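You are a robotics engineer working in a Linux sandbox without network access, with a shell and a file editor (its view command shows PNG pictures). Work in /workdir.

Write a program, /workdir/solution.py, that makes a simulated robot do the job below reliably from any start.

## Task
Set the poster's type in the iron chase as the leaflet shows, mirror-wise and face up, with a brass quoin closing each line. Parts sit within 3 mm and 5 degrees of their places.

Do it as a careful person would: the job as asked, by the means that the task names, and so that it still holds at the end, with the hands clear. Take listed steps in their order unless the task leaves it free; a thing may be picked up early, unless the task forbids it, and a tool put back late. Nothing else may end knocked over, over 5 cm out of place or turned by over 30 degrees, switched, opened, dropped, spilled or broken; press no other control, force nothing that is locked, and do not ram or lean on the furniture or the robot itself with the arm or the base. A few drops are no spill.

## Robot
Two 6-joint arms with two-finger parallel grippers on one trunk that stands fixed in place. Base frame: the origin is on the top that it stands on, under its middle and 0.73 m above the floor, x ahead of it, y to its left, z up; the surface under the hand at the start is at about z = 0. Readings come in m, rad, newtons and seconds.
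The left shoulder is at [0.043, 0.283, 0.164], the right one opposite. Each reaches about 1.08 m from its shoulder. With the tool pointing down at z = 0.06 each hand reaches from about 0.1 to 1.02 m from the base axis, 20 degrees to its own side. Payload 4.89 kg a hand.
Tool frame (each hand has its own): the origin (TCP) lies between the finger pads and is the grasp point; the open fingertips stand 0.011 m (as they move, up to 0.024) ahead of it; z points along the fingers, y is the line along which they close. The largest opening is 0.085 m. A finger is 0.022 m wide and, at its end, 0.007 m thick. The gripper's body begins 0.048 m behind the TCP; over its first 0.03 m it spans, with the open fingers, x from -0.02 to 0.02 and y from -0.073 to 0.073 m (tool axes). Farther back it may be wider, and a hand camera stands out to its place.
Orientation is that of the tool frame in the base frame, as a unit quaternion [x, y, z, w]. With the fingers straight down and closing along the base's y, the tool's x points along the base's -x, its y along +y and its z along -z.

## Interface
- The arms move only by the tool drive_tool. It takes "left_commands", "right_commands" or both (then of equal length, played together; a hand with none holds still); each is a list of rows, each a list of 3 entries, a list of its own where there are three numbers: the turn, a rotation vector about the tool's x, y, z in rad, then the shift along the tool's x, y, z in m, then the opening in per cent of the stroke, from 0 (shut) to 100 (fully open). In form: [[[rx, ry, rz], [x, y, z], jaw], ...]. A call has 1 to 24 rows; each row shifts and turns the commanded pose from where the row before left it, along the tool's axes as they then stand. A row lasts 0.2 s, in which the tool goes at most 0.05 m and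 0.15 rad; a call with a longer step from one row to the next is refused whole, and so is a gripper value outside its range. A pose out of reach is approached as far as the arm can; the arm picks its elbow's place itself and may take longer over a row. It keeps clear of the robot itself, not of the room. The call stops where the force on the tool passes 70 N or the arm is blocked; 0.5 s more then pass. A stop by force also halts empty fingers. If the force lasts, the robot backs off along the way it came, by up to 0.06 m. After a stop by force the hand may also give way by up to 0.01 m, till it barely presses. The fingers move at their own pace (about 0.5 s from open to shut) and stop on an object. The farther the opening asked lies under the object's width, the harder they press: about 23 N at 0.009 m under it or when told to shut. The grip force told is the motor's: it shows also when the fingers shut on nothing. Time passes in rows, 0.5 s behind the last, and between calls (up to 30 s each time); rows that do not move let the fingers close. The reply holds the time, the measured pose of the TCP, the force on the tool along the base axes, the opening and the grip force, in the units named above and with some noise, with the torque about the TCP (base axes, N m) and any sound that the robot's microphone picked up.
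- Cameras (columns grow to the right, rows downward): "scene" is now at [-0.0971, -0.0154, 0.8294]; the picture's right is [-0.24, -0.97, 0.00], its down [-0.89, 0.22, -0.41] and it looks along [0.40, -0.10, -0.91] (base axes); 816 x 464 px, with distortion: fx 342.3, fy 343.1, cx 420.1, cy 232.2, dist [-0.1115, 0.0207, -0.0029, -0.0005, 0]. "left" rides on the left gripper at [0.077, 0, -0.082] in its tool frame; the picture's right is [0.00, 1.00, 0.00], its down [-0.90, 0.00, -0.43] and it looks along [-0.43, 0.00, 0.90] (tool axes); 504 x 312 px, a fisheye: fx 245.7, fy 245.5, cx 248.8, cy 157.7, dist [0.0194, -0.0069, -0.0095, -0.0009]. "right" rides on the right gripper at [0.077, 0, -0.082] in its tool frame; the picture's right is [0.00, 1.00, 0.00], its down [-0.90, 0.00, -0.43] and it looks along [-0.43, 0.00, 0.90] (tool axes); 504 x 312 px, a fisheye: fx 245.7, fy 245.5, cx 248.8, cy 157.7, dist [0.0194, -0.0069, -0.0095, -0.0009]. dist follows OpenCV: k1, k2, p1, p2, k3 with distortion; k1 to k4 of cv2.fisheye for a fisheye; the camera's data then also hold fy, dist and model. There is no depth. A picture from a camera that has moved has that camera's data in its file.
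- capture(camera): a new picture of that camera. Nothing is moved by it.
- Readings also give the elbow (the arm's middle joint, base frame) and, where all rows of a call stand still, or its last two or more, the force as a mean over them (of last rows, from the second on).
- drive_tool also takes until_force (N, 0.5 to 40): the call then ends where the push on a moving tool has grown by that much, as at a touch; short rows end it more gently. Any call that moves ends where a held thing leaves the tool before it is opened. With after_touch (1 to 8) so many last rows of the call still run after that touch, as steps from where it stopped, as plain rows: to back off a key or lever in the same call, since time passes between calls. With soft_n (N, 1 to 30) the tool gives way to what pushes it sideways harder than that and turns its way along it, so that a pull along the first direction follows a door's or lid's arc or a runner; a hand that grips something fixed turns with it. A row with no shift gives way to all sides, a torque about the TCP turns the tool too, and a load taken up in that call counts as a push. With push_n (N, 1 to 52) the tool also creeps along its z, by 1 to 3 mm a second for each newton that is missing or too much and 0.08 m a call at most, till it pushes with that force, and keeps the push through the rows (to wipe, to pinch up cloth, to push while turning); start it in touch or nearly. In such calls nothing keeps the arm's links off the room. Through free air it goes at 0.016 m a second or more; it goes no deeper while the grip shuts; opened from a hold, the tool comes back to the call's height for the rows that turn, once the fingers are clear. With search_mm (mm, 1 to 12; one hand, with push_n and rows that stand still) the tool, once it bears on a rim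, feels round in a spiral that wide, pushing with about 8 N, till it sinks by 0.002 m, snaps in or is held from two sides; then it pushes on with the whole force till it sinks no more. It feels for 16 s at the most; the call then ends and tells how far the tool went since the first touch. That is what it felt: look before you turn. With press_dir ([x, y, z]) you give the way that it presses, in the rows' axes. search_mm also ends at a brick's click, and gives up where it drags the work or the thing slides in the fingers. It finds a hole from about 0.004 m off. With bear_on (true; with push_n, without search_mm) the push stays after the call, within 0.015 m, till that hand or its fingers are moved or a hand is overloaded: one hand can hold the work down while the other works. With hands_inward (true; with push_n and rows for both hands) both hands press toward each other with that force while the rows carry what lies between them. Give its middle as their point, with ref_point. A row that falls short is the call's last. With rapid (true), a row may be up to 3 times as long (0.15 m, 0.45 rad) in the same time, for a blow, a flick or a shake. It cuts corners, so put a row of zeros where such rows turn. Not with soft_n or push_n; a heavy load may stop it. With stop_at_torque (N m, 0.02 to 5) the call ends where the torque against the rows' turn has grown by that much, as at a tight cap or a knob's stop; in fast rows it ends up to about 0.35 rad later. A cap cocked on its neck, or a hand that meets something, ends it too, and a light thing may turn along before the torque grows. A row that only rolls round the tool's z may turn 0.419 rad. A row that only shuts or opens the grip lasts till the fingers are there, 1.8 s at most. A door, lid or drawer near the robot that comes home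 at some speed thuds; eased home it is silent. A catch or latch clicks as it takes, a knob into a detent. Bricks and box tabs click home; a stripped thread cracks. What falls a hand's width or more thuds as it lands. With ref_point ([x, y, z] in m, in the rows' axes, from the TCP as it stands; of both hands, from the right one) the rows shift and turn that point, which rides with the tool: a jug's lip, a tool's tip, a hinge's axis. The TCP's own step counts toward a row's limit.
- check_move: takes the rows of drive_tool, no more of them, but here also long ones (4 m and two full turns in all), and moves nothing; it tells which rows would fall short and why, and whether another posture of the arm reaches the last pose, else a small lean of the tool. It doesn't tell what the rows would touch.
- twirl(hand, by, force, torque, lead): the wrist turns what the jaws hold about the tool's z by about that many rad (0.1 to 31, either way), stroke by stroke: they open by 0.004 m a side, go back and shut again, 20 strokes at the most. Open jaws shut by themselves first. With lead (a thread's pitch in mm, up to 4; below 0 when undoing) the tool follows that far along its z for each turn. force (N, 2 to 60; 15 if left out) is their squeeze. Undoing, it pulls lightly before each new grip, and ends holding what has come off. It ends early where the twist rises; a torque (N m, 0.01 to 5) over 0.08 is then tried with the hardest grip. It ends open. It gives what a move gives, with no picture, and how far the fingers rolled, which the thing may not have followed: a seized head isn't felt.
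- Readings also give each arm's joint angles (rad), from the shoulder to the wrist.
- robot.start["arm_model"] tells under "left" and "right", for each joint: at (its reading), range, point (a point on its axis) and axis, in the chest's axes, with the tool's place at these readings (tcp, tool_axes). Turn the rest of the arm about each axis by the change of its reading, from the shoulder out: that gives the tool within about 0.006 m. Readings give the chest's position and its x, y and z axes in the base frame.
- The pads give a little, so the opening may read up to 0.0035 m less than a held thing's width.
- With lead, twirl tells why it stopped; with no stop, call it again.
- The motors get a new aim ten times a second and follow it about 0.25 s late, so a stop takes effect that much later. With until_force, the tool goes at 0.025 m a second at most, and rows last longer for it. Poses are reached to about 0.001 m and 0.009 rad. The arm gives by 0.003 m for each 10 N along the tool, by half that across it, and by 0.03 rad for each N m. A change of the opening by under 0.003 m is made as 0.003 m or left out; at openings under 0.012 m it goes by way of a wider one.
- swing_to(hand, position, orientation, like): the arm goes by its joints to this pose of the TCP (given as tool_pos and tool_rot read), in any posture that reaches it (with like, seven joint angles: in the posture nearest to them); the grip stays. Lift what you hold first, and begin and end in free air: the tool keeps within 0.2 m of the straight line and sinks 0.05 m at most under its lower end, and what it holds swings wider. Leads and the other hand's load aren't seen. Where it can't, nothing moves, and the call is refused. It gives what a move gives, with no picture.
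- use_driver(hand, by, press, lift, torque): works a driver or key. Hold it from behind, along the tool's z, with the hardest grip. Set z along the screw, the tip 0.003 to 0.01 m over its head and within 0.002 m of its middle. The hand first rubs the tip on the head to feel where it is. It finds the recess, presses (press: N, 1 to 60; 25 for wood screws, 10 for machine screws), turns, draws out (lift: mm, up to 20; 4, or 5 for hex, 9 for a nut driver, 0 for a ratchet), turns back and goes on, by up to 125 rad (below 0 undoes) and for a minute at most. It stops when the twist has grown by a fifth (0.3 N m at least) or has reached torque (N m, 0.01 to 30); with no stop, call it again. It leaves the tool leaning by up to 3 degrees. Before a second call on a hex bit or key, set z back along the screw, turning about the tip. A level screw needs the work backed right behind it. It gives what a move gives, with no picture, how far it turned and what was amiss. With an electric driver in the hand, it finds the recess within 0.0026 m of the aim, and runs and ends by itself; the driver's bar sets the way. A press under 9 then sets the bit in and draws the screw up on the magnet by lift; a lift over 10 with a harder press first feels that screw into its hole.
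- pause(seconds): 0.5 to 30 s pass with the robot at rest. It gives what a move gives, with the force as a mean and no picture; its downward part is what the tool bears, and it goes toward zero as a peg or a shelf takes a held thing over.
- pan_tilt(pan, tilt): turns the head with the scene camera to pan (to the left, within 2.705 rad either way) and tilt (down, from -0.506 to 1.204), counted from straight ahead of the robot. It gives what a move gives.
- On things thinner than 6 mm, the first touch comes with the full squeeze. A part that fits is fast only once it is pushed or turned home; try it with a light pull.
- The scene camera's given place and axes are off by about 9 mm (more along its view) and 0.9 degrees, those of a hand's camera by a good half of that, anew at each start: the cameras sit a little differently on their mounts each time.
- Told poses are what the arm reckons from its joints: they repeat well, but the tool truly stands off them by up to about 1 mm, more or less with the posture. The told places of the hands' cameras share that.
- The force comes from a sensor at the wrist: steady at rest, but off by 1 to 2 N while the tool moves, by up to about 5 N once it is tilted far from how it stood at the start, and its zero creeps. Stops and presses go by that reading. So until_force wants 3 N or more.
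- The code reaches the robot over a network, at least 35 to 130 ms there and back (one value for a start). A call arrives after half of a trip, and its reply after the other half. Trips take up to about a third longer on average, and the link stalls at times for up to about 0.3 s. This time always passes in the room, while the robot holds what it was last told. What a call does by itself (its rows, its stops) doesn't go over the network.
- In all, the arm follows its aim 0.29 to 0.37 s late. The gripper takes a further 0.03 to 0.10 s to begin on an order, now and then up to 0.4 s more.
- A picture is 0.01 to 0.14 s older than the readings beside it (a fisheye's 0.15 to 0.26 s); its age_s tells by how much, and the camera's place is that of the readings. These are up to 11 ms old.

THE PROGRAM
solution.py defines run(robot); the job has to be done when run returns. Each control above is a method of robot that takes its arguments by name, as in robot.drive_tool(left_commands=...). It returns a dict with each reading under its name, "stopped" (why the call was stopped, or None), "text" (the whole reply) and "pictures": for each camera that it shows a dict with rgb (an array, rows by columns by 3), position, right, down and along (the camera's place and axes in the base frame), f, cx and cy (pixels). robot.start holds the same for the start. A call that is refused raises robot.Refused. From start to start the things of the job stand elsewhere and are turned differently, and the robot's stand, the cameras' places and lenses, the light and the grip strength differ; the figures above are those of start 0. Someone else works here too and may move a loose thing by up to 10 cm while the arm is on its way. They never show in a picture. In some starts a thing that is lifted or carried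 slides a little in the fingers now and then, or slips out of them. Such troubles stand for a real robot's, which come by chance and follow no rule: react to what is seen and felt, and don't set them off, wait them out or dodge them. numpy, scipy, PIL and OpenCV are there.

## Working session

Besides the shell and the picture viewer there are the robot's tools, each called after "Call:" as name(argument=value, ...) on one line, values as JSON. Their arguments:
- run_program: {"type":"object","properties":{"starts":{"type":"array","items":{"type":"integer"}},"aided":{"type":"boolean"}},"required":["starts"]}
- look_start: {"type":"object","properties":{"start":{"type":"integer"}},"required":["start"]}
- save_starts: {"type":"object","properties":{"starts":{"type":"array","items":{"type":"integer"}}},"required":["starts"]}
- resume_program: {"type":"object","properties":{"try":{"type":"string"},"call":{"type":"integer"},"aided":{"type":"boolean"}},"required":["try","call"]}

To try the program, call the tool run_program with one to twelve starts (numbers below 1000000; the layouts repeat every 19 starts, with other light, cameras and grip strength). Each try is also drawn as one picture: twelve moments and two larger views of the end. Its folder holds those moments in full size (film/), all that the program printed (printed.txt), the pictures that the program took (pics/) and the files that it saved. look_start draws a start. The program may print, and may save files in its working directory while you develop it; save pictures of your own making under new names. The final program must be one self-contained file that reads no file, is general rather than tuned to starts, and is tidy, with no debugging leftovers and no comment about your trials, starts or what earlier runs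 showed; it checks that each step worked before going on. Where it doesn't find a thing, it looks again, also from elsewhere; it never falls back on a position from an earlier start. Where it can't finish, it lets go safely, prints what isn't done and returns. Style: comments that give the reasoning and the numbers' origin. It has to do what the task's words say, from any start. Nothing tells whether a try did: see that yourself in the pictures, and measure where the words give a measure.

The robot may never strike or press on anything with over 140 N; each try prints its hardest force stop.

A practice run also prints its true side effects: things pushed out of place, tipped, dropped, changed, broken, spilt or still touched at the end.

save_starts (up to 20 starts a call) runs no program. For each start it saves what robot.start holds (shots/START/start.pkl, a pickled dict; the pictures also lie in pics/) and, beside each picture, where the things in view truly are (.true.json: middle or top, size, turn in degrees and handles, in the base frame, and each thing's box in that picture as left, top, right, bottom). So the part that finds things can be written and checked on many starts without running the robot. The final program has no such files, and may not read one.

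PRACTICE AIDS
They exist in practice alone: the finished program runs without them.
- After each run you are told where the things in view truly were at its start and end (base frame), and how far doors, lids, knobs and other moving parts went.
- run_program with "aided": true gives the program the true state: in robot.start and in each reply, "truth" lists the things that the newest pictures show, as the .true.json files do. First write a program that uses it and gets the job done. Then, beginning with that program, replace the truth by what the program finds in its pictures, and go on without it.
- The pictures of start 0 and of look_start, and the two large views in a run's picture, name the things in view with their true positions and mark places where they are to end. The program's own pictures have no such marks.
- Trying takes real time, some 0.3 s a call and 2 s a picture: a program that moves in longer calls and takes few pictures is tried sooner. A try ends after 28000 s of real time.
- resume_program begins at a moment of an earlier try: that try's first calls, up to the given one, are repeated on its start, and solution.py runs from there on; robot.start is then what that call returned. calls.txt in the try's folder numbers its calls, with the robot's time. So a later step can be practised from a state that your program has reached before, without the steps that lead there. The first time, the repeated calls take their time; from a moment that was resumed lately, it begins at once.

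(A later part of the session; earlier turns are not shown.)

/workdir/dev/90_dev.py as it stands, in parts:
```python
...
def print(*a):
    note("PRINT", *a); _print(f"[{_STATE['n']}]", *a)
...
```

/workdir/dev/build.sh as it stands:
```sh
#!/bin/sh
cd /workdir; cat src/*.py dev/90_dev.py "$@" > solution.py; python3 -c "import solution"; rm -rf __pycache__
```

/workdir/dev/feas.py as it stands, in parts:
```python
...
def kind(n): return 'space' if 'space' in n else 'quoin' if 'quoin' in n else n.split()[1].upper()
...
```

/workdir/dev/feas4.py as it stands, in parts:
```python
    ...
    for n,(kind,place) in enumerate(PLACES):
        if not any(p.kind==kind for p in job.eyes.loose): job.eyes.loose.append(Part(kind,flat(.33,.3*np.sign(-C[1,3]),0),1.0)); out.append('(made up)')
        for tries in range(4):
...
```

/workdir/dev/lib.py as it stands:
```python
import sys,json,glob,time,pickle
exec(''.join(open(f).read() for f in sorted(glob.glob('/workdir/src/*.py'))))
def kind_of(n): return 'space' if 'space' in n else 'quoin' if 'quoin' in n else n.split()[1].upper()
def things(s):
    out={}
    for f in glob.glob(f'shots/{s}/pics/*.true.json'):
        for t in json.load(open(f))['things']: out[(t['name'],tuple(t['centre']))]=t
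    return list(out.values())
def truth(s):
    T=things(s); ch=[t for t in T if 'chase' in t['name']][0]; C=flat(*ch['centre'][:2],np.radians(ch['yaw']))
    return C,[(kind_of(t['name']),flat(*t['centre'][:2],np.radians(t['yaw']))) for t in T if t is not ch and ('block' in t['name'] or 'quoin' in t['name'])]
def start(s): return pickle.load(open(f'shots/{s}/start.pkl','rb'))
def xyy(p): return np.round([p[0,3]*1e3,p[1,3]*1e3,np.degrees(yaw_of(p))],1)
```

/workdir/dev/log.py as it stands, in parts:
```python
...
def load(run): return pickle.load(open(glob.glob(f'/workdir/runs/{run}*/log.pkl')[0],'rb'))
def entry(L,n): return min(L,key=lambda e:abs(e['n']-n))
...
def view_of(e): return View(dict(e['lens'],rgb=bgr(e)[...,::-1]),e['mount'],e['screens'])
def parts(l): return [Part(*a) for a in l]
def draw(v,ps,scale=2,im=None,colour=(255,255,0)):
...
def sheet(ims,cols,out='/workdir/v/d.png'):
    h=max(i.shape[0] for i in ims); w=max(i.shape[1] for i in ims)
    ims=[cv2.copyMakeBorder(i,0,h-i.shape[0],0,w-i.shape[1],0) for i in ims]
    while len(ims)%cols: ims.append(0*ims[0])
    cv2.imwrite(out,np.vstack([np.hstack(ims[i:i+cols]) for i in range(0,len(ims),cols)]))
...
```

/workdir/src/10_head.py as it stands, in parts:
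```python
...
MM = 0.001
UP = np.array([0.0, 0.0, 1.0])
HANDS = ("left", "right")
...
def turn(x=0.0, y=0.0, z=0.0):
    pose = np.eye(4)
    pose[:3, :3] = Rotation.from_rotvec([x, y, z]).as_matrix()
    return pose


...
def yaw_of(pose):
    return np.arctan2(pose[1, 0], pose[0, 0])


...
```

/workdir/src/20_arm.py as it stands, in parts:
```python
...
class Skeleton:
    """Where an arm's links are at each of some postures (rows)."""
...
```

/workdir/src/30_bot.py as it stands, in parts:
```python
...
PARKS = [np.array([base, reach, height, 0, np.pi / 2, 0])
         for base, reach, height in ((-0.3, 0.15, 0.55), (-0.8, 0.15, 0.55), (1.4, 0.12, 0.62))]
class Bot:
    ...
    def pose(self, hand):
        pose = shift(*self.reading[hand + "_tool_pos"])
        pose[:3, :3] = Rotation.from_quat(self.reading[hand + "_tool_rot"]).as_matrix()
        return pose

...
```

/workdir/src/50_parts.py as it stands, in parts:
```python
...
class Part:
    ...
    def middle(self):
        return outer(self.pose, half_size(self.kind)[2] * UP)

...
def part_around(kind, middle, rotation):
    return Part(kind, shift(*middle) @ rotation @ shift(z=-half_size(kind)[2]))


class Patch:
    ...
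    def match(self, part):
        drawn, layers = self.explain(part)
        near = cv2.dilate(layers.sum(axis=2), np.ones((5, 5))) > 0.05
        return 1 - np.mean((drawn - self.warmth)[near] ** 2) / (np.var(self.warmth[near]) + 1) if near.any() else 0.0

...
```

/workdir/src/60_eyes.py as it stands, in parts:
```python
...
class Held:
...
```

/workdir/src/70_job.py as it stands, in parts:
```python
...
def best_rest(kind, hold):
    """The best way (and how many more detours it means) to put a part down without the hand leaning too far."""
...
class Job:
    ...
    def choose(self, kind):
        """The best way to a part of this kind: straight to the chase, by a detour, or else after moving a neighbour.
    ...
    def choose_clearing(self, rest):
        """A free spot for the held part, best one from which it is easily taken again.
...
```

```bash
cd /workdir && cat > dev/feas5.py <<'E'
# plans the recovery from every fallen pose that a run's notes hold
exec(open('/workdir/dev/log.py').read().split("if __name__")[0])
import re
def note(*a): pass
class R:
    def __init__(s,st): s.start=st
for run in sys.argv[1:]:
    L=load(run); s=int(run.split('start')[1])%19; done=[]
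    for line in open(f'runs/{run}/notes.txt'):
        m=re.match(r'\[(\d+) .*examined \[.*?\] (\w+) \((.*?)\) \[(.*?)\] \[(.*?)\]',line)
        if not m: continue
        e=entry(L,int(m[1])); yaw=np.radians(float(m[3].split()[2])); mid=np.array(m[4].split(),float)*MM; row=np.array(m[5].split(),float); row/=np.linalg.norm(row)
        if row[2]>.99 and mid[2]<.014 or any(np.linalg.norm(mid-d)<.006 for d in done): continue
        rot=np.eye(4); rot[:3,:3]=Rotation.align_vectors([UP],[row])[0].as_matrix(); rot=turn(z=yaw-yaw_of(rot))@rot
        f=part_around(m[2],mid,rot); f.match=1
        done.append(mid); job=Job(R(start(s))); E=job.eyes; E.chase=e['chase']; job.bot.leaflet=e['leaflet']
        E.loose=[p for p in parts(e['loose']) if np.linalg.norm((p.middle()-mid)[:2])>.02]+[f]; E.set=dict(enumerate(parts(e['set'])))
        for h in HANDS: job.bot.aim[h]=Skeleton(h,PARKS[0]).tool[0]
        E.search=lambda k:None; out=[]; t0=time.time()
        for tries in range(5):
            try: o=job.choose(f.kind)
            except Trouble as t: out.append(str(t)); break
            if o.grip.for_setting: out.append('set'); break
            E.loose.remove(o.part); job.bot.aim[HANDS[o.hand=='left']]=Skeleton(HANDS[o.hand=='left'],o.park).tool[0]; job.bot.aim[o.hand]=o.grip.pose
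            E.held=Held(o.hand,o.part.kind,o.grip.hold,o.grip.span,False)
            c=job.choose_clearing(best_rest(o.part.kind,o.grip.hold)[0])
            if c is None: out.append('NO SPOT'); break
            part=c[0]; part.match=1; E.loose.append(part); job.bot.aim[o.hand]=part.pose@o.grip.hold
            out.append(f"<{o.part.kind[:2]} {o.cost:.0f} {o.grip.cost:.1f} span {o.grip.span*1e3:.0f} -> {np.round(part.pose[2,:3]).astype(int)} {np.round(part.middle()[:2]*1e3)}>"); E.held=None
        print(run,m[1],f.kind,np.round(mid*1e3),np.round(row,1),f'{time.time()-t0:.0f}s',*out,flush=True)
E
(timeout 500 python3 dev/feas5.py 016_start4 016_start5 016_start22 > v/f1.txt 2>&1 &  timeout 500 python3 dev/feas5.py 016_start7 016_start15 016_start16 > v/f2.txt 2>&1; wait); cat v/f1.txt v/f2.txt
```

```text
016_start4 175 A [267. -28.  32.] [-0.   0.9  0.4] 0s <A 6 4.0 span 29 -> [0 0 1] [438.  13.]> set
016_start4 250 space [339. -27.  29.] [-0.1 -0.7  0.8] 0s <sp 6 4.2 span 20 -> [0 0 1] [438.  13.]> set
016_start4 340 D [ 258. -190.   21.] [ 0.  -0.6  0.8] 0s <D 4 3.0 span 26 -> [0 0 1] [438.  13.]> set
016_start5 106 R [391. 117.  13.] [-1.  0. -0.] 0s <R 6 4.5 span 42 -> [0 0 1] [388. 163.]> set
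016_start5 132 R [334.  48.  27.] [ 1.  -0.2  0.1] 0s <R 9 7.3 span 42 -> [0 0 1] [388. 163.]> set
016_start5 160 R [334. 141.  11.] [ 0. -0. -1.] 4s <R 12 10.5 span 42 -> [-1  0  0] [338. 413.]> <R 6 4.5 span 42 -> [0 0 1] [388. 163.]> set
016_start5 192 R [ 463. -229.   11.] [ 0. -0. -1.] 5s <R 14 10.5 span 42 -> [-1  0  0] [338. 413.]> <R 7 4.5 span 42 -> [0 0 1] [388. 163.]> set
016_start5 219 R [ 487. -362.   13.] [-1. -0.  0.] 0s <R 6 4.5 span 42 -> [0 0 1] [388. 163.]> set
016_start22 120 O [ 212. -116.   13.] [-1.  0. -0.] 2s <O 10 9.1 span 23 -> [-1  0  0] [438. 388.]> <O 5 4.5 span 42 -> [0 0 1] [ 238. -162.]> set
016_start22 149 O [ 213. -188.   14.] [-1.  0. -0.] 0s <O 6 4.5 span 42 -> [0 0 1] [ 288. -162.]> set
016_start22 327 D [ 383. -186.   13.] [-1.  0. -0.] 0s <D 6 4.5 span 42 -> [0 0 1] [312. 138.]> set
016_start22 378 D [332.  31.  27.] [-0.  -0.4  0.9] 0s <D 5 3.0 span 26 -> [0 0 1] [312. 138.]> set
016_start7 342 L [ 371. -185.   11.] [-0. -0. -1.] 1s <L 12 10.5 span 25 -> [ 0 -1  0] [363. 238.]> <L 7 4.5 span 25 -> [0 0 1] [363. 163.]> set
016_start7 371 L [388. 212.  13.] [ 1.   0.  -0.1] 0s <L 6 4.5 span 42 -> [0 0 1] [363. 163.]> set
016_start7 601 A [252. -36.  11.] [-0.  0. -1.] 9s <A 12 10.5 span 42 -> [1 0 0] [162. -62.]> <A 6 4.5 span 42 -> [0 0 1] [213. -13.]> set
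016_start7 627 A [220.  49.  11.] [ 0. -0. -1.] 5s <A 12 10.5 span 29 -> [ 0 -1  0] [162. -62.]> <A 6 4.5 span 29 -> [0 0 1] [213. -13.]> set
016_start7 657 A [188. -12.  21.] [ 0.  1. -0.] 1s <A 10 7.0 span 29 -> [0 0 1] [213. -13.]> set
016_start15 260 A [363.  -6.  14.] [1. 0. 0.] 0s <A 6 4.5 span 42 -> [0 0 1] [312.  13.]> set
016_start15 286 A [356.  47.  11.] [ 0. -0. -1.] 3s <A 12 10.5 span 29 -> [0 1 0] [338. 338.]> <A 7 4.5 span 29 -> [0 0 1] [312.  13.]> set
016_start15 315 A [288. 161.  21.] [-0.  1.  0.] 1s <A 7 4.5 span 29 -> [0 0 1] [312.  13.]> set
016_start15 413 D [ 274. -157.   28.] [0.5 0.2 0.9] 0s <D 8 6.4 span 42 -> [0 0 1] [338.  13.]> set
016_start16 140 R [394. 206.  26.] [ 1.  -0.3  0. ] 1s <R 11 8.3 span 42 -> [0 0 1] [363. -37.]> set
016_start16 213 O [413. 103.  29.] [0. 0. 1.] 0s <O 4 3.0 span 42 -> [0 0 1] [438. -87.]> set
016_start16 240 O [419. -38.  14.] [ 1.  0. -0.] 2s <O 11 9.1 span 23 -> [1 0 0] [ 388. -288.]> <O 5 4.5 span 42 -> [0 0 1] [438. -87.]> set
016_start16 267 O [ 389. -263.   14.] [ 1. -0. -0.] 0s <O 6 4.5 span 42 -> [0 0 1] [438. -87.]> set
016_start16 318 O [422. 162.  29.] [-0. -0.  1.] 1s <O 4 3.0 span 28 -> [0 0 1] [438. -87.]> set
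```

```bash
cd /workdir && (timeout 500 python3 dev/feas4.py 0 1 2 3 5 6 7 8 9 > v/f1.txt 2>&1 &  timeout 500 python3 dev/feas4.py 10 11 12 13 14 15 16 17 18 > v/f2.txt 2>&1; wait); cat v/f1.txt v/f2.txt | sed 's/(made up) //' | cut -c1-200; python3 dev/stats.py 016; sh dev/build.sh dev/91_inject.py
```

```text
0 4s R:3 O:1 D:1 A:1 <sp 5 4.0> sp:1 D:2 E:1 qu:1 L:1 E:2 I:4L T:1 U:1 R:2 A:3 qu:2
1 4s R:2 O:1 D:1 A:1 sp:3 D:1 E:2 qu:1 L:1 <E 4 3.5> E:1 I:1 T:3L U:4L R:2L A:3 qu:2
2 2s R:2 O:2 D:1 A:1 sp:1 D:2 E:1 qu:1 L:1 E:1 I:1 T:2 U:1 R:1 A:4 qu:1
3 4s R:2 O:1 D:1 A:1 sp:1 D:1 E:2 qu:1 L:1 <E 5 4.0> E:1 I:1 T:1 <U 4 3.5> U:1 R:1 A:2 qu:1
5 5s R:2 O:1 D:1 A:2 sp:1 D:3 E:2 qu:2 L:2 E:3 I:3L <T 6 4.0> T:1 U:2 R:1 A:2 qu:1
6 3s R:1 O:2 D:1 A:2 sp:1 D:2 E:2 qu:1 L:1 E:1 I:2 T:1 U:1 <R 3 3.0> R:1 A:3 qu:1
7 3s R:2 O:1 D:1 A:2 sp:1 D:1 E:1 qu:1 L:1 E:1 I:1 T:1 U:1 R:1 <A 5 4.0> A:1 qu:1
8 8s R:1 O:1 D:1 A:2 sp:1 D:1 E:2 qu:1 L:1 <E 9 6.6> E:2 I:1 T:1 U:2 R:1 A:3L qu:1
9 3s R:1 <O 5 4.0> O:1 D:1 A:1 sp:1 D:2 E:1 qu:1 L:2 E:3L I:1 T:1 U:1 R:1 A:1 qu:2
10 5s R:2 <O 4 3.5> O:1 D:1 A:1 sp:1 D:1 E:2 qu:1 L:2 E:1 I:4L T:1 <U 5 4.0> U:1 R:2 A:1 qu:2
11 6s R:3 O:1 D:1 A:1 sp:1 <D 5 3.0> D:1 E:1 qu:1 L:1 <E 5 4.0> E:1 I:1 <T 4 3.5> T:1 U:2 R:1 A:2 qu:1
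12 6s R:2 O:1 D:2 A:1 sp:1 D:3L <E 4 3.5> E:1 qu:1 L:1 <E 5 4.0> E:1 I:1 T:2 U:1 R:2 A:1 qu:2
13 4s R:1 O:1 D:3 A:1 sp:1 <D 5 4.0> D:1 E:1 qu:1 L:1 E:1 I:2 T:1 U:1 R:1 A:1 qu:2
14 5s R:1 O:2 D:1 A:2 sp:1 D:2 E:1[17] qu:3L <L 6 4.5> L:1 E:2 I:3 T:1 U:1 R:1 A:3[14] qu:3L[20]
15 3s R:1 O:3L D:1 A:1 sp:2 D:2 E:1 qu:1 L:2 E:1 I:1 T:1 U:1 R:3 A:2 qu:2
16 7s R:2 O:2 D:1 A:1 <sp 6 4.0> sp:1 D:2 E:2 qu:1 L:2 E:2 I:1 T:1 U:1 R:1 <A 5 4.5> A:1 qu:2
17 6s <R 5 3.5> R:1 O:1 D:1 A:1 sp:1 D:2 E:1 qu:2L L:1 E:3 I:1 T:2L U:1 <R 5 3.5> R:1 A:1 qu:2[12]
18 9s R:2 O:3 D:1 A:1 sp:2 D:1 E:3 qu:2 <L 7 4.0> L:1 <E 5 4.5> E:1 I:2 T:3 U:2 R:3 A:2 qu:2
above 52 mean [ 0.    0.12 -0.08  0.1 ] sd [0.   0.43 0.52 0.41] min [ 0.  -1.  -1.6 -0.7] max [0.  1.  1.1 0.8]
dip 52 mean [ 0.12 -4.42 -2.63  8.5 ] sd [0.32 0.45 0.46 0.84] min [ 0.  -5.6 -3.8  7.5] max [ 1.  -3.5 -1.8 11.6]
wall 52 mean [ 1.   -4.48 -0.12  8.61] sd [0.   0.43 0.36 1.03] min [ 1.  -5.5 -0.7  7.3] max [ 1.  -3.5  0.9 12.8]
down 52 mean [ 0.   -4.46 -0.24  4.69] sd [0.   0.4  0.44 0.45] min [ 0.  -5.5 -1.   3.6] max [ 0.  -3.6  0.6  5.7]
line 58 mean [ 1.    0.28 -0.28  4.81] sd [0.   0.93 0.43 0.81] min [ 1.  -1.7 -1.6  3.7] max [1.  2.7 0.7 7.9]
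qin 6 mean [ 0.   -1.62  0.08  6.98] sd [0.   0.11 0.41 0.21] min [ 0.  -1.8 -0.6  6.7] max [ 0.  -1.5  0.7  7.3]
press 6 mean [ 0.33  0.6  -0.05 14.67] sd [0.47 0.44 0.32 0.25] min [ 0.  -0.1 -0.5 14.3] max [ 1.   1.   0.4 15.1]
hand 56 mean [0.34 0.92] sd [1.08 0.03] min [-2.9  0.8] max [2.4  0.96]
handtrue 56 mean [-0.02  0.04 -0.18] sd [1.   0.33 0.93] min [-2.5 -0.7 -3.3] max [1.9 0.6 1.2]
place 56 mean [-0.31  0.05 -0.09  0.93] sd [0.5  0.32 0.95 0.04] min [-1.3  -0.6  -4.4   0.76] max [0.8  0.8  2.4  0.99]
placetrue 53 mean [-0.58  0.16  0.47] sd [0.7  0.49 0.12] min [-2.1 -0.7  0. ] max [1.4 1.1 0.5]
```

Call:
run_program(starts=[4,5,22,8,11,14], aided=true)

```text
start 4: the program ran to its end; ended at 1072 s after 715 calls; force stops 0; side effects: none; picture: runs/017_start4/film.png
truly, at the start (base frame, m): iron chase middle [0.305, -0.05, 0.009], turned -90.0 degrees; letter r type block middle [0.146, -0.206, 0.012], turned -82.0 degrees; letter o type block middle [0.322, -0.306, 0.012], turned 145.0 degrees; letter d type block middle [0.168, 0.035, 0.012], turned 0.0 degrees; letter a type block middle [0.252, -0.387, 0.012], turned 94.0 degrees; blank space block middle [0.311, 0.119, 0.01], turned -137.0 degrees; letter d type block middle [0.217, -0.291, 0.012], turned 50.0 degrees; letter e type block middle [0.181, -0.077, 0.012], turned -10.0 degrees; brass quoin middle [0.405, 0.12, 0.01], turned -6.0 degrees; letter l type block middle [0.389, -0.231, 0.012], turned -20.0 degrees; letter e type block middle [0.427, 0.245, 0.012], turned 54.0 degrees; letter i type block middle [0.244, 0.282, 0.012], turned 88.0 degrees; letter t type block middle [0.189, -0.149, 0.012], turned -1.0 degrees; letter u type block middle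 [0.503, 0.272, 0.012], turned -93.0 degrees; letter r type block middle [0.44, 0.042, 0.012], turned -96.0 degrees; letter a type block middle [0.077, 0.142, 0.012], turned -133.0 degrees
truly, at the end (base frame, m): iron chase middle [0.305, -0.05, 0.009], turned -90.0 degrees; letter r type block middle [0.273, -0.013, 0.02], turned -90.0 degrees; letter o type block middle [0.338, -0.11, 0.02], turned 90.0 degrees; letter d type block middle [0.338, -0.083, 0.02], turned -90.0 degrees; letter a type block middle [0.337, -0.055, 0.02], turned -90.0 degrees; blank space block middle [0.337, -0.031, 0.018], turned -90.0 degrees; letter d type block middle [0.338, -0.007, 0.02], turned -90.0 degrees; letter e type block middle [0.337, 0.018, 0.02], turned -90.0 degrees; brass quoin middle [0.338, 0.041, 0.018], turned -90.0 degrees; letter l type block middle [0.272, -0.139, 0.02], turned -90.0 degrees; letter e type block middle [0.273, -0.114, 0.02], turned -90.0 degrees; letter i type block middle [0.273, -0.093, 0.02], turned 90.0 degrees; letter t type block middle [0.273, -0.07, 0.02], turned -90.0 degrees; letter u type block middle [0.273, -0.041, 0.02], turned -90.0 degrees; letter r type block middle [0.338, -0.138, 0.02], turned -90.0 degrees; letter a type block middle [0.273, 0.015, 0.02], turned -90.0 degrees
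[162] Trying again: the left arm was stopped on its way: the held thing left the tool.
[268] Trying again: the left arm was stopped on its way: the held thing left the tool.
[326] Trying again: the right arm was stopped on its way: the held thing left the tool.
[427] Trying again: the right arm was stopped on its way: the held thing left the tool.
[715] Both lines are set and closed.
pictures 103 calls 715 robot s 1072.0 real s 830

start 5: the program ran to its end; ended at 967 s after 638 calls; force stops 0; side effects: none; picture: runs/017_start5/film.png
truly, at the start (base frame, m): iron chase middle [0.301, -0.029, 0.009], turned -87.0 degrees; letter r type block middle [0.088, -0.12, 0.012], turned -113.0 degrees; letter o type block middle [0.382, -0.314, 0.012], turned 147.0 degrees; letter d type block middle [0.246, -0.246, 0.012], turned 142.0 degrees; letter a type block middle [0.447, -0.104, 0.012], turned 99.0 degrees; blank space block middle [0.34, 0.264, 0.01], turned -77.0 degrees; letter d type block middle [0.42, -0.226, 0.012], turned -60.0 degrees; letter e type block middle [0.252, -0.38, 0.012], turned 108.0 degrees; brass quoin middle [0.144, -0.049, 0.01], turned 167.0 degrees; letter l type block middle [0.525, 0.332, 0.012], turned 24.0 degrees; letter e type block middle [0.242, 0.27, 0.012], turned 12.0 degrees; letter i type block middle [0.181, 0.219, 0.012], turned 111.0 degrees; letter t type block middle [0.156, -0.332, 0.012], turned 14.0 degrees; letter u type block middle [0.455, 0.314, 0.012], turned -172.0 degrees; letter r type block middle [0.31, 0.201, 0.012], turned 99.0 degrees; letter a type block middle [0.118, 0.164, 0.012], turned 16.0 degrees
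truly, at the end (base frame, m): iron chase middle [0.301, -0.029, 0.009], turned -87.0 degrees; letter r type block middle [0.266, 0.006, 0.02], turned -87.0 degrees; letter o type block middle [0.337, -0.087, 0.02], turned 93.0 degrees; letter d type block middle [0.331, 0.015, 0.02], turned -87.0 degrees; letter a type block middle [0.265, 0.034, 0.02], turned -87.0 degrees; blank space block middle [0.332, -0.008, 0.018], turned -87.0 degrees; letter d type block middle [0.335, -0.06, 0.02], turned -87.0 degrees; letter e type block middle [0.272, -0.095, 0.02], turned -87.0 degrees; brass quoin middle [0.263, 0.059, 0.018], turned -87.0 degrees; letter l type block middle [0.273, -0.12, 0.02], turned -87.0 degrees; letter e type block middle [0.33, 0.04, 0.02], turned -87.0 degrees; letter i type block middle [0.271, -0.074, 0.02], turned 93.0 degrees; letter t type block middle [0.269, -0.051, 0.02], turned -87.0 degrees; letter u type block middle [0.268, -0.022, 0.02], turned -87.0 degrees; letter r type block middle [0.338, -0.115, 0.02], turned -87.0 degrees; letter a type block middle [0.333, -0.033, 0.02], turned -87.0 degrees
[88] Trying again: the left arm was stopped on its way: the held thing left the tool.
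[115] Trying again: the left arm was stopped on its way: the held thing left the tool.
[147] Trying again: the left arm was stopped on its way: the held thing left the tool.
[183] Trying again: the right arm was stopped on its way: the held thing left the tool.
[638] Both lines are set and closed.
pictures 89 calls 638 robot s 967.4 real s 757

start 22: the program ran to its end; ended at 1178 s after 791 calls; force stops 0; side effects: none; picture: runs/017_start22/film.png
truly, at the start (base frame, m): iron chase middle [0.298, -0.015, 0.009], turned 179.0 degrees; letter r type block middle [0.35, -0.232, 0.012], turned -90.0 degrees; letter o type block middle [0.255, -0.225, 0.012], turned 137.0 degrees; letter d type block middle [0.374, -0.162, 0.012], turned 36.0 degrees; letter a type block middle [0.498, 0.073, 0.012], turned -71.0 degrees; blank space block middle [0.358, 0.231, 0.01], turned 59.0 degrees; letter d type block middle [0.346, -0.282, 0.012], turned 103.0 degrees; letter e type block middle [0.219, -0.341, 0.012], turned -37.0 degrees; brass quoin middle [0.447, 0.191, 0.01], turned -44.0 degrees; letter l type block middle [0.292, 0.388, 0.012], turned -150.0 degrees; letter e type block middle [0.192, 0.186, 0.012], turned 23.0 degrees; letter i type block middle [0.399, 0.118, 0.012], turned 167.0 degrees; letter t type block middle [0.491, -0.265, 0.012], turned 139.0 degrees; letter u type block middle [0.221, 0.333, 0.012], turned 54.0 degrees; letter r type block middle [0.428, 0.281, 0.012], turned 73.0 degrees; letter a type block middle [0.309, 0.137, 0.012], turned -60.0 degrees
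truly, at the end (base frame, m): iron chase middle [0.292, -0.016, 0.009], turned -180.0 degrees; letter r type block middle [0.33, 0.017, 0.02], turned 180.0 degrees; letter o type block middle [0.232, -0.049, 0.02], turned -180.0 degrees; letter d type block middle [0.259, -0.048, 0.02], turned -180.0 degrees; letter a type block middle [0.358, 0.016, 0.02], turned 180.0 degrees; blank space block middle [0.312, -0.049, 0.018], turned -180.0 degrees; letter d type block middle [0.335, -0.048, 0.02], turned -180.0 degrees; letter e type block middle [0.228, 0.016, 0.02], turned -180.0 degrees; brass quoin middle [0.383, 0.017, 0.018], turned 0.0 degrees; letter l type block middle [0.204, 0.017, 0.02], turned -180.0 degrees; letter e type block middle [0.36, -0.049, 0.02], turned -180.0 degrees; letter i type block middle [0.249, 0.017, 0.02], turned -180.0 degrees; letter t type block middle [0.272, 0.016, 0.02], turned -180.0 degrees; letter u type block middle [0.301, 0.016, 0.02], turned -180.0 degrees; letter r type block middle [0.205, -0.048, 0.02], turned -180.0 degrees; letter a type block middle [0.287, -0.048, 0.02], turned -180.0 degrees
[101] Trying again: the left arm was stopped on its way: the held thing left the tool.
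[162] Trying again: the left arm was stopped on its way: the held thing left the tool.
[287] Trying again: the left arm was stopped on its way: the held thing left the tool.
[346] Trying again: the left arm was stopped on its way: the held thing left the tool.
[516] Trying again: the right arm was stopped on its way: stopped in row 9 (right hand): the held thing left the tool; the commanded pose is now the measured one.
[745] Trying again: the quoin has slid in the fingers.
[791] Both lines are set and closed.
pictures 113 calls 791 robot s 1177.9 real s 887

start 8: the program ran to its end; ended at 1078 s after 702 calls; force stops 0; side effects: none; picture: runs/017_start8/film.png
truly, at the start (base frame, m): iron chase middle [0.355, -0.1, 0.009], turned -90.0 degrees; letter r type block middle [0.361, -0.4, 0.012], turned -143.0 degrees; letter o type block middle [0.505, 0.02, 0.012], turned 166.0 degrees; letter d type block middle [0.476, -0.125, 0.012], turned 98.0 degrees; letter a type block middle [0.286, -0.348, 0.012], turned -129.0 degrees; blank space block middle [0.506, 0.131, 0.01], turned 24.0 degrees; letter d type block middle [0.204, -0.158, 0.012], turned 128.0 degrees; letter e type block middle [0.175, -0.427, 0.012], turned 33.0 degrees; brass quoin middle [0.276, 0.066, 0.01], turned 176.0 degrees; letter l type block middle [0.296, 0.157, 0.012], turned -93.0 degrees; letter e type block middle [0.577, 0.139, 0.012], turned -60.0 degrees; letter i type block middle [0.209, 0.054, 0.012], turned -40.0 degrees; letter t type block middle [0.365, -0.293, 0.012], turned -104.0 degrees; letter u type block middle [0.328, 0.348, 0.012], turned -106.0 degrees; letter r type block middle [0.206, -0.054, 0.012], turned -100.0 degrees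; letter a type block middle [0.4, 0.229, 0.012], turned 175.0 degrees
truly, at the end (base frame, m): iron chase middle [0.355, -0.1, 0.009], turned -90.0 degrees; letter r type block middle [0.387, -0.188, 0.02], turned -90.0 degrees; letter o type block middle [0.388, -0.16, 0.02], turned 90.0 degrees; letter d type block middle [0.387, -0.133, 0.02], turned -90.0 degrees; letter a type block middle [0.322, -0.035, 0.02], turned -90.0 degrees; blank space block middle [0.387, -0.081, 0.018], turned 90.0 degrees; letter d type block middle [0.387, -0.057, 0.02], turned -90.0 degrees; letter e type block middle [0.322, -0.164, 0.02], turned -90.0 degrees; brass quoin middle [0.387, -0.01, 0.018], turned 90.0 degrees; letter l type block middle [0.322, -0.189, 0.02], turned -90.0 degrees; letter e type block middle [0.388, -0.032, 0.02], turned -90.0 degrees; letter i type block middle [0.322, -0.143, 0.02], turned -90.0 degrees; letter t type block middle [0.322, -0.12, 0.02], turned -90.0 degrees; letter u type block middle [0.322, -0.091, 0.02], turned -90.0 degrees; letter r type block middle [0.322, -0.063, 0.02], turned -90.0 degrees; letter a type block middle [0.388, -0.105, 0.02], turned -90.0 degrees
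[142] Trying again: the right arm was stopped on its way: the held thing left the tool.
[170] Trying again: the right arm was stopped on its way: the held thing left the tool.
[271] Trying again: the right arm was stopped on its way: the held thing left the tool.
[344] Trying again: the right arm was stopped on its way: the held thing left the tool.
[702] Both lines are set and closed.
pictures 102 calls 702 robot s 1078.3 real s 806

start 11: the program ran to its end; ended at 966 s after 667 calls; force stops 0; side effects: none; picture: runs/017_start11/film.png
truly, at the start (base frame, m): iron chase middle [0.305, -0.05, 0.009], turned -90.0 degrees; letter r type block middle [0.206, -0.28, 0.012], turned 50.0 degrees; letter o type block middle [0.323, -0.262, 0.012], turned 69.0 degrees; letter d type block middle [0.259, -0.358, 0.012], turned 118.0 degrees; letter a type block middle [0.086, -0.225, 0.012], turned -147.0 degrees; blank space block middle [0.379, 0.223, 0.01], turned -80.0 degrees; letter d type block middle [0.236, -0.435, 0.012], turned -108.0 degrees; letter e type block middle [0.235, -0.219, 0.012], turned -99.0 degrees; brass quoin middle [0.195, -0.034, 0.01], turned -10.0 degrees; letter l type block middle [0.319, 0.137, 0.012], turned -49.0 degrees; letter e type block middle [0.154, 0.269, 0.012], turned -155.0 degrees; letter i type block middle [0.257, 0.163, 0.012], turned 3.0 degrees; letter t type block middle [0.138, -0.038, 0.012], turned 93.0 degrees; letter u type block middle [0.081, 0.162, 0.012], turned -79.0 degrees; letter r type block middle [0.062, 0.223, 0.012], turned 44.0 degrees; letter a type block middle [0.248, 0.378, 0.012], turned 156.0 degrees
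truly, at the end (base frame, m): iron chase middle [0.305, -0.05, 0.009], turned -90.0 degrees; letter r type block middle [0.338, -0.138, 0.02], turned -90.0 degrees; letter o type block middle [0.338, -0.11, 0.02], turned 90.0 degrees; letter d type block middle [0.338, -0.083, 0.02], turned -90.0 degrees; letter a type block middle [0.338, -0.055, 0.02], turned -90.0 degrees; blank space block middle [0.338, -0.031, 0.018], turned 85.0 degrees; letter d type block middle [0.338, -0.008, 0.02], turned -90.0 degrees; letter e type block middle [0.337, 0.165, 0.012], turned -91.0 degrees; brass quoin middle [0.338, 0.189, 0.01], turned 90.0 degrees; letter l type block middle [0.272, -0.139, 0.02], turned -90.0 degrees; letter e type block middle [0.391, 0.125, 0.012], turned -135.0 degrees; letter i type block middle [0.257, 0.163, 0.012], turned 3.0 degrees; letter t type block middle [0.138, -0.038, 0.012], turned 93.0 degrees; letter u type block middle [0.081, 0.162, 0.012], turned -79.0 degrees; letter r type block middle [0.062, 0.223, 0.012], turned 44.0 degrees; letter a type block middle [0.248, 0.378, 0.012], turned 156.0 degrees
[110] Trying again: the left arm was stopped on its way: the held thing left the tool.
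[141] Trying again: the O did not come up with the hand.
[246] Trying again: the left arm was stopped on its way: the held thing left the tool.
[306] Trying again: the left arm was stopped on its way: the held thing left the tool.
[390] Trying again: the quoin has slid in the fingers.
[465] Trying again: the left arm was stopped on its way: the held thing left the tool.
[504] Trying again: the quoin is not in its place.
[540] Trying again: the quoin does not meet the line where it should end.
[570] Trying again: the quoin does not meet the line where it should end.
[578] Trying again: the quoin does not meet the line where it should end.
[608] Trying again: the quoin does not meet the line where it should end.
[616] Trying again: the quoin does not meet the line where it should end.
[646] Trying again: the quoin does not meet the line where it should end.
[654] Giving up: the quoin does not meet the line where it should end.
[667] Not set: quoin (line 1), E (line 2), I (line 2), T (line 2), U (line 2), R (line 2), A (line 2), quoin (line 2).
pictures 101 calls 667 robot s 965.8 real s 757

start 14: the program ran to its end; ended at 1002 s after 670 calls; force stops 0; side effects: none; picture: runs/017_start14/film.png
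truly, at the start (base frame, m): iron chase middle [0.197, -0.005, 0.009], turned 1.0 degrees; letter r type block middle [0.304, -0.152, 0.012], turned -130.0 degrees; letter o type block middle [0.223, -0.305, 0.012], turned 9.0 degrees; letter d type block middle [0.206, -0.123, 0.012], turned -109.0 degrees; letter a type block middle [0.491, -0.249, 0.012], turned -98.0 degrees; blank space block middle [0.412, 0.296, 0.01], turned 29.0 degrees; letter d type block middle [0.462, -0.157, 0.012], turned -172.0 degrees; letter e type block middle [0.259, -0.392, 0.012], turned 114.0 degrees; brass quoin middle [0.305, 0.19, 0.01], turned -39.0 degrees; letter l type block middle [0.03, 0.288, 0.012], turned 107.0 degrees; letter e type block middle [0.282, 0.127, 0.012], turned 39.0 degrees; letter i type block middle [0.46, 0.0, 0.012], turned 124.0 degrees; letter t type block middle [0.121, -0.136, 0.012], turned -154.0 degrees; letter u type block middle [0.396, -0.007, 0.012], turned 136.0 degrees; letter r type block middle [0.379, 0.071, 0.012], turned -12.0 degrees; letter a type block middle [0.186, 0.276, 0.012], turned 133.0 degrees
truly, at the end (base frame, m): iron chase middle [0.197, -0.005, 0.009], turned 1.0 degrees; letter r type block middle [0.16, -0.038, 0.02], turned 1.0 degrees; letter o type block middle [0.257, 0.028, 0.02], turned 1.0 degrees; letter d type block middle [0.23, 0.028, 0.02], turned 1.0 degrees; letter a type block middle [0.202, 0.027, 0.02], turned 1.0 degrees; blank space block middle [0.177, 0.027, 0.018], turned 1.0 degrees; letter d type block middle [0.154, 0.026, 0.02], turned 1.0 degrees; letter e type block middle [0.262, -0.037, 0.02], turned 1.0 degrees; brass quoin middle [0.106, 0.027, 0.018], turned 1.0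 degrees; letter l type block middle [0.286, -0.037, 0.02], turned 1.0 degrees; letter e type block middle [0.129, 0.026, 0.02], turned 1.0 degrees; letter i type block middle [0.241, -0.037, 0.02], turned 1.0 degrees; letter t type block middle [0.218, -0.037, 0.02], turned 1.0 degrees; letter u type block middle [0.189, -0.038, 0.02], turned 1.0 degrees; letter r type block middle [0.284, 0.029, 0.02], turned 1.0 degrees; letter a type block middle [0.132, -0.038, 0.02], turned 1.0 degrees
[136] Trying again: the left arm was stopped on its way: the held thing left the tool.
[172] Trying again: the right arm was stopped on its way: the held thing left the tool.
[198] Trying again: the right arm was stopped on its way: the held thing left the tool.
[227] Trying again: the left arm was stopped on its way: the held thing left the tool.
[670] Both lines are set and closed.
pictures 94 calls 670 robot s 1001.8 real s 783
```

```bash
cd /workdir; grep -v " seen " runs/017_start11/notes.txt | awk -F'[][ ]' '$2>=318' | cut -c1-210 | head -130
```

```text
[325 480s 397r] examined [0.413 0.078 0.012] D (413.5 77.5 -110.2) [413.  77.  11.] [-0.01  0.    1.  ] 0.96 TRUE d [-0.3 -0.6  1. ] yaw 0 tilt 0
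[325 480s 397r] ===== D
[330 494s 405r] chase (-0.2 0.7 -0) 0.97
[330 494s 405r] in place R (0.2 0.6 -0.2) 0.95 TRUE r [0.9 0.6 0.5] yaw -0 tilt 0
[330 494s 405r] in place O (-0.2 0.5 -0.1) 0.96 TRUE o [0.4 0.6 0.5] yaw 180 tilt 0
[330 494s 405r] in place D (0.2 0.6 -0.8) 0.95 TRUE d [0.6 0.6 0.5] yaw -0 tilt 0
[330 494s 405r] in place A (-0 0.6 -0.8) 0.94 TRUE a [0.4 0.6 0.5] yaw -0 tilt 0
[330 494s 405r] in place space (0.6 0.6 -0.1) 0.98 TRUE space [-0.1  0.6  0.5] yaw 33 tilt 90
[330 494s 405r] option D (413.5 77.5 -110.2) left 0.6 True 0 -1
[334 497s 408r] option D (412.8 77.7 -109.8) left 0.5 True 0 -1
[344 508s 415r] in hand [-0.  -0.   0.2] 0.9 TRUE d [ 1.2 -0.1  0.4] yaw 0 tilt 7
[344 508s 415r] chase (0.3 -0.5 -0) 0.8
[345 510s 417r]   feel [-4.5 -2.5 15. ] False [-4.9 -2.1 15.9] [-0.7 -0.3  0.4]
[346 512s 418r]   feel [-4.5 -2.5  8. ] False [-4.5 -3.   8.8] [0.2 0.1 0.9]
[347 514s 419r]   feel [-4.5  4.   8.8] True [-4.9  0.7  9.5] [-1.2 -0.4  0.2]
[348 515s 421r]   feel [-4.5  0.4  4.5] False [-4.7  0.6  4.6] [-0.2  0.   0.1]
[349 518s 423r]   feel [6.  0.4 4.6] True [0.5 0.2 4.4] [-0.2  2.2  0.1]
[353 521s 426r] chase (-0.2 -0.4 0.1) 0.98
[353 521s 426r] in place D (0.2 0.2 0.2) 0.89 TRUE d [0.1 0.6 0.5] yaw -0 tilt 0
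[353 521s 426r] ===== E
[353 521s 426r] option E (235.4 -219.4 -98) left 0.9 True 0 -1
[357 525s 430r] option E (235.4 -219.4 -98) left 0.6 True 0 -1
[367 536s 437r] in hand [0.  0.  1.7] 0.92 TRUE e [-0.2 -0.3 -0.3] yaw -0 tilt 7
[367 536s 437r] chase (0.2 -0 -0.3) 1
[368 539s 439r]   feel [-4.5 -2.5 15. ] False [-4.5 -1.4 14.6] [0.  0.2 0.1]
[369 540s 440r]   feel [-4.5 -2.5  8. ] False [-4.5 -2.4  8.1] [-0.1  0.4 -0.6]
[370 542s 441r]   feel [-4.5  4.   8.1] True [-4.6 -0.6  7.8] [1.  0.1 0. ]
[371 544s 443r]   feel [-4.5 -0.9  4.5] False [-4.8 -0.6  4.8] [ 0.3  0.5 -0.3]
[372 546s 445r]   feel [ 6.  -0.9  4.8] True [ 1.9 -0.9  4.9] [-0.2  2.7  0. ]
[376 550s 448r] chase (0.1 -0.1 0.1) 1
[376 550s 448r] in place E (-0.6 0.4 -0.3) 0.94 TRUE e [0.  1.6 0.5] yaw 0 tilt 0
[376 550s 448r] ===== quoin
[376 550s 448r] option quoin (195.5 -34.7 170.1) left 0.8 True 0 -1
[380 556s 453r] option quoin (194.6 -33.4 169.8) left 0.5 True 0 -1
[390 570s 464r] in hand [-0.   0.  -5.6] 0.91 TRUE quoin [-0.1  0.3 -5.6] yaw -180 tilt 2
[390 570s 464r] PRINT Trying again: the quoin has slid in the fingers.
[390 570s 464r] ===== quoin
[390 570s 464r] clearing (412.5 137.5 -90) [0. 0. 1.] -1
[402 583s 475r] chase (-0.3 0.9 0.1) 1
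[402 583s 475r] in place R (0.2 0.5 -0.2) 0.96 TRUE r [0.9 0.6 0.5] yaw -0 tilt 0
[402 583s 475r] in place O (-0 0.4 -0.2) 0.96 TRUE o [0.4 0.6 0.5] yaw 180 tilt 0
[402 583s 475r] in place D (0.3 0.6 -0.5) 0.95 TRUE d [0.6 0.7 0.5] yaw -0 tilt 0
[402 583s 475r] in place A (0.2 0.6 0.5) 0.95 TRUE a [0.4 0.7 0.5] yaw -0 tilt 0
[402 583s 475r] in place space (2.4 0.7 1.4) 0.9 TRUE space [0.9 0.7 0.5] yaw 1 tilt 90
[402 583s 475r] in place D (1 0.3 0.2) 0.96 TRUE d [1.1 0.7 0.5] yaw -0 tilt 0
[402 583s 475r] in place E (-0.4 0.5 -0) 0.96 TRUE e [0.4 0.8 0.5] yaw -0 tilt 0
[402 583s 475r] option quoin (412.5 137.5 -90) left 0.7 True 0 -1
[406 587s 479r] option quoin (411.9 137.7 89.7) left 0.3 True 0 -1
[416 598s 486r] in hand [ 0.   0.  -0.9] 0.91 TRUE quoin [-0.1  0.6 -0.6] yaw 180 tilt 0
[416 598s 486r] chase (0.7 -1 -0.3) 1
[417 600s 488r]   feel [-2.  0. 22.] False [-2.7 -0.4 22.6] [ 0.  -0.2 -0.6]
[418 603s 489r]   feel [-2.  0.  7.] False [-2.2 -0.1  7.1] [ 0.2 -0.1 -0.8]
[419 605s 492r]   feel [6.  0.  7.1] True [1.7 0.  6.8] [ 0.4  2.  -1. ]
[420 606s 494r]   feel [1.4 0.  4.5] False [ 1.5 -0.2  5.7] [-0.5  1.5 -0.5]
[424 612s 497r]   feel [ 0.  0. 22.] False [-0.   0.1 22.7] [ 0.6 -0.3  0.5]
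[425 614s 499r]   feel [ 0.  0. 10.] False [ 0.3  0.2 14.5] [-2.3  2.2 11.8]
[428 616s 501r] chase (-0.4 0.4 0.1) 1
[428 616s 501r] in place quoin (1 -0.3 1.4) 0.94 TRUE quoin [0.1 0.1 0. ] yaw -179 tilt 0
[428 616s 501r] ===== L
[428 616s 501r] option L (318.4 137.1 -49.5) left 0.9 True 0 -1
[432 619s 504r] option L (318.4 137.1 -49.5) left 0.6 True 0 -1
[442 632s 513r] in hand [-0.  -0.  -1.3] 0.92 TRUE l [ 1.1 -0.2 -0.5] yaw 0 tilt 7
[442 632s 513r] chase (0.3 0 0.1) 0.52
[443 634s 515r]   feel [-4.5 -2.5 15. ] False [-4.  -3.2 14.5] [0.3 0.7 0. ]
[444 635s 516r]   feel [-4.5 -2.5  8. ] False [-3.9 -3.   7.8] [0.2 0.5 1.4]
[445 637s 518r]   feel [-4.5  4.   7.8] True [-3.9 -0.7  7.5] [ 1.1  0.  -0.6]
[446 639s 520r]   feel [-4.5 -1.   4.5] False [-4.6 -0.6  4.7] [ 0.5  0.1 -0.9]
[447 641s 521r]   feel [ 6.  -1.   4.7] True [-1.5 -0.7  4.6] [ 0.1  0.7 -0.1]
[451 644s 524r] chase (-0.3 0.1 0.1) 0.75
[451 644s 524r] in place L (-0.4 -0 0.2) 0.97 TRUE l [0.6 0.2 0.5] yaw -0 tilt 0
[451 644s 524r] ===== E
[451 644s 525r] option E (153.9 268.5 -154) left 4.8 False 4 -0.88
[456 657s 535r] option E (154.5 268.6 -154.1) left 4.5 False 4 -0.88
[462 669s 542r] clearing (387.5 137.5 -135) [0. 0. 1.] -0.88
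[465 674s 545r] INJECTED drop E [0.411 0.114 0.071]
[465 674s 545r] PRINT Trying again: the left arm was stopped on its way: the held thing left the tool.
[483 698s 565r] examined [0.391 0.125 0.012] E (391.2 125.2 -134.3) [391. 125.  11.] [-0.    0.01  1.  ] 0.97 TRUE e [0.3 0.1 0.9] yaw -1 tilt 0
[483 698s 565r] ===== E
[488 712s 571r] chase (-0 0.5 0) 0.97
[488 712s 571r] in place R (-0.2 0.5 -0.1) 0.96 TRUE r [0.6 0.7 0.5] yaw -0 tilt 0
[488 712s 571r] in place O (-0.1 0.4 -0.3) 0.97 TRUE o [0.1 0.7 0.5] yaw 180 tilt 0
[488 712s 571r] in place D (0.2 0.5 -0.7) 0.95 TRUE d [0.4 0.7 0.5] yaw -0 tilt 0
[488 712s 571r] in place A (0.1 0.5 0.2) 0.95 TRUE a [0.1 0.8 0.5] yaw -0 tilt 0
[488 712s 571r] in place space (2.4 0.5 0.7) 0.9 TRUE space [0.6 0.8 0.5] yaw 176 tilt 90
[488 712s 571r] in place D (1 0.2 -0.2) 0.92 TRUE d [0.9 0.8 0.5] yaw -0 tilt 0
[488 712s 571r] in place E (1 0.4 0.4) 0.91 TRUE e [1.1 0.8 0.5] yaw -0 tilt 0
[488 712s 571r] in place quoin (-0.8 0.5 0.5) 0.57 TRUE quoin [ 0.1 -0.2  0. ] yaw -179 tilt 0
[504 733s 592r] examined [0.338 0.042 0.   ] quoin (337 37.9 -88.5) [337.  39.  18.] [0.09 0.01 1.  ] 0.97 TRUE quoin [-1.2  0.2  0.5] yaw 179 tilt 0
[504 733s 592r] PRINT Trying again: the quoin is not in its place.
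[504 733s 592r] ===== quoin
[504 733s 592r] option quoin (337 37.9 -88.5) left 6.8 False 5.43 -1
[510 746s 599r] clearing (337.5 187.5 -90) [0. 0. 1.] -1
[523 764s 616r] chase (-0 -0.6 0.1) 1
[523 764s 616r] in place R (0.3 0.5 0.2) 0.95 TRUE r [0.7 1.2 0.5] yaw -0 tilt 0
[523 764s 616r] in place O (0.2 0.3 -0.1) 0.96 TRUE o [0.2 1.2 0.5] yaw 180 tilt 0
[523 764s 616r] in place D (0.3 0.5 -0.7) 0.96 TRUE d [0.4 1.3 0.5] yaw -0 tilt 0
[523 764s 616r] in place A (0.3 0.7 0.2) 0.93 TRUE a [0.2 1.3 0.5] yaw -0 tilt 0
[523 764s 616r] in place space (2.2 0.7 0.1) 0.91 TRUE space [0.7 1.4 0.5] yaw 175 tilt 90
[523 764s 616r] in place D (1.3 0.4 -0.2) 0.92 TRUE d [0.9 1.4 0.5] yaw -0 tilt 0
[523 764s 616r] in place E (0 0 -0) 0.96 TRUE d [26.2  1.4  0.5] yaw -0 tilt 0
[523 764s 616r] in place L (-0.1 0.1 -0.2) 0.98 TRUE l [0.6 0.2 0.5] yaw -0 tilt 0
[523 764s 616r] option quoin (179.8 -174.2 9) left 1.1 True 0 -1
[527 767s 619r] option quoin (179.8 -174.2 9) left 0.6 True 0 -1
[537 781s 627r] in hand [-0.  -0.   0.2] 0.89 TRUE d [ 49.8   0.4 -42.5] yaw 0 tilt 0
[537 781s 628r] chase (0.5 1.2 -0.1) 0.88
[538 783s 629r]   feel [-2.  0. 22.] False [-2.   0.1 22.3] [ 0.   0.  -0.4]
[539 785s 630r]   feel [-2.  0.  7.] False [-2. -0.  7.] [ 0.4  0.1 -0.6]
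[540 787s 632r]   feel [6. 0. 7.] False [ 6.  -0.2  7.1] [ 0.4  0.4 -0.8]
[540 787s 632r] PRINT Trying again: the quoin does not meet the line where it should end.
[541 789s 633r] ===== quoin
[541 789s 634r] clearing (162.5 37.5 -135) [0. 0. 1.] -1
[553 805s 646r] chase (-0.4 -1.1 0.1) 1
[553 805s 646r] in place R (0.3 0.6 -0.2) 0.95 TRUE r [0.7 1.1 0.5] yaw -0 tilt 0
[553 805s 646r] in place O (0.1 0.4 -0) 0.96 TRUE o [0.2 1.2 0.5] yaw 180 tilt 0
[553 805s 646r] in place D (0.4 0.6 -0.9) 0.95 TRUE d [0.4 1.2 0.5] yaw -0 tilt 0
[553 805s 646r] in place A (0.3 0.7 0) 0.94 TRUE a [0.2 1.3 0.5] yaw -0 tilt 0
[553 805s 646r] in place space (2.2 0.7 0.1) 0.89 TRUE space [0.7 1.3 0.5] yaw 175 tilt 90
[553 805s 646r] in place D (1.4 0.4 -0.4) 0.92 TRUE d [0.9 1.4 0.5] yaw -0 tilt 0
[553 805s 646r] in place E (0.1 0.3 3.4) 0.95 TRUE d [26.2  1.4  0.5] yaw -0 tilt 0
[553 805s 646r] in place L (-0.2 0.2 0.2) 0.98 TRUE l [0.5 0.1 0.5] yaw -0 tilt 0
[553 805s 646r] option quoin (162.5 37.5 -135) left 0.8 True 0 -1
[557 810s 650r] option quoin (163 37.4 45) left 0.4 True 0 -1
[567 822s 658r] in hand [ 0.   0.  -0.8] 0.9 TRUE d [ 50.4   1.6 -44.8] yaw -0 tilt 0
[567 822s 658r] chase (0.3 0.7 -0.1) 0.88
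[568 824s 659r]   feel [-2.  0. 22.] False [-2.  -0.9 22.3] [-0.1  0.2 -1. ]
[569 826s 661r]   feel [-2.  0.  7.] False [-1.9 -0.3  6.9] [ 0.2  0.2 -0.3]
[570 829s 662r]   feel [6.  0.  6.9] False [ 6.1 -0.2  7. ] [ 0.5  0.7 -1.7]
[570 829s 662r] PRINT Trying again: the quoin does not meet the line where it should end.
[571 830s 663r] ===== quoin
[575 832s 666r] in hand [-0.  -0.  -1.3] 0.9 TRUE d [ 49.9  -0.  -43. ] yaw -0 tilt 0
```

```bash
cd /workdir && python3 - <<'E'
exec(open('/workdir/dev/log.py').read().split("if __name__")[0])
L=load('017_start11'); ims=[]
for n in (488,523):
    e=entry(L,n); v=view_of(e); ims.append(draw(v,[],2))
sheet(ims,1)
E
```

```text
(no output)
```

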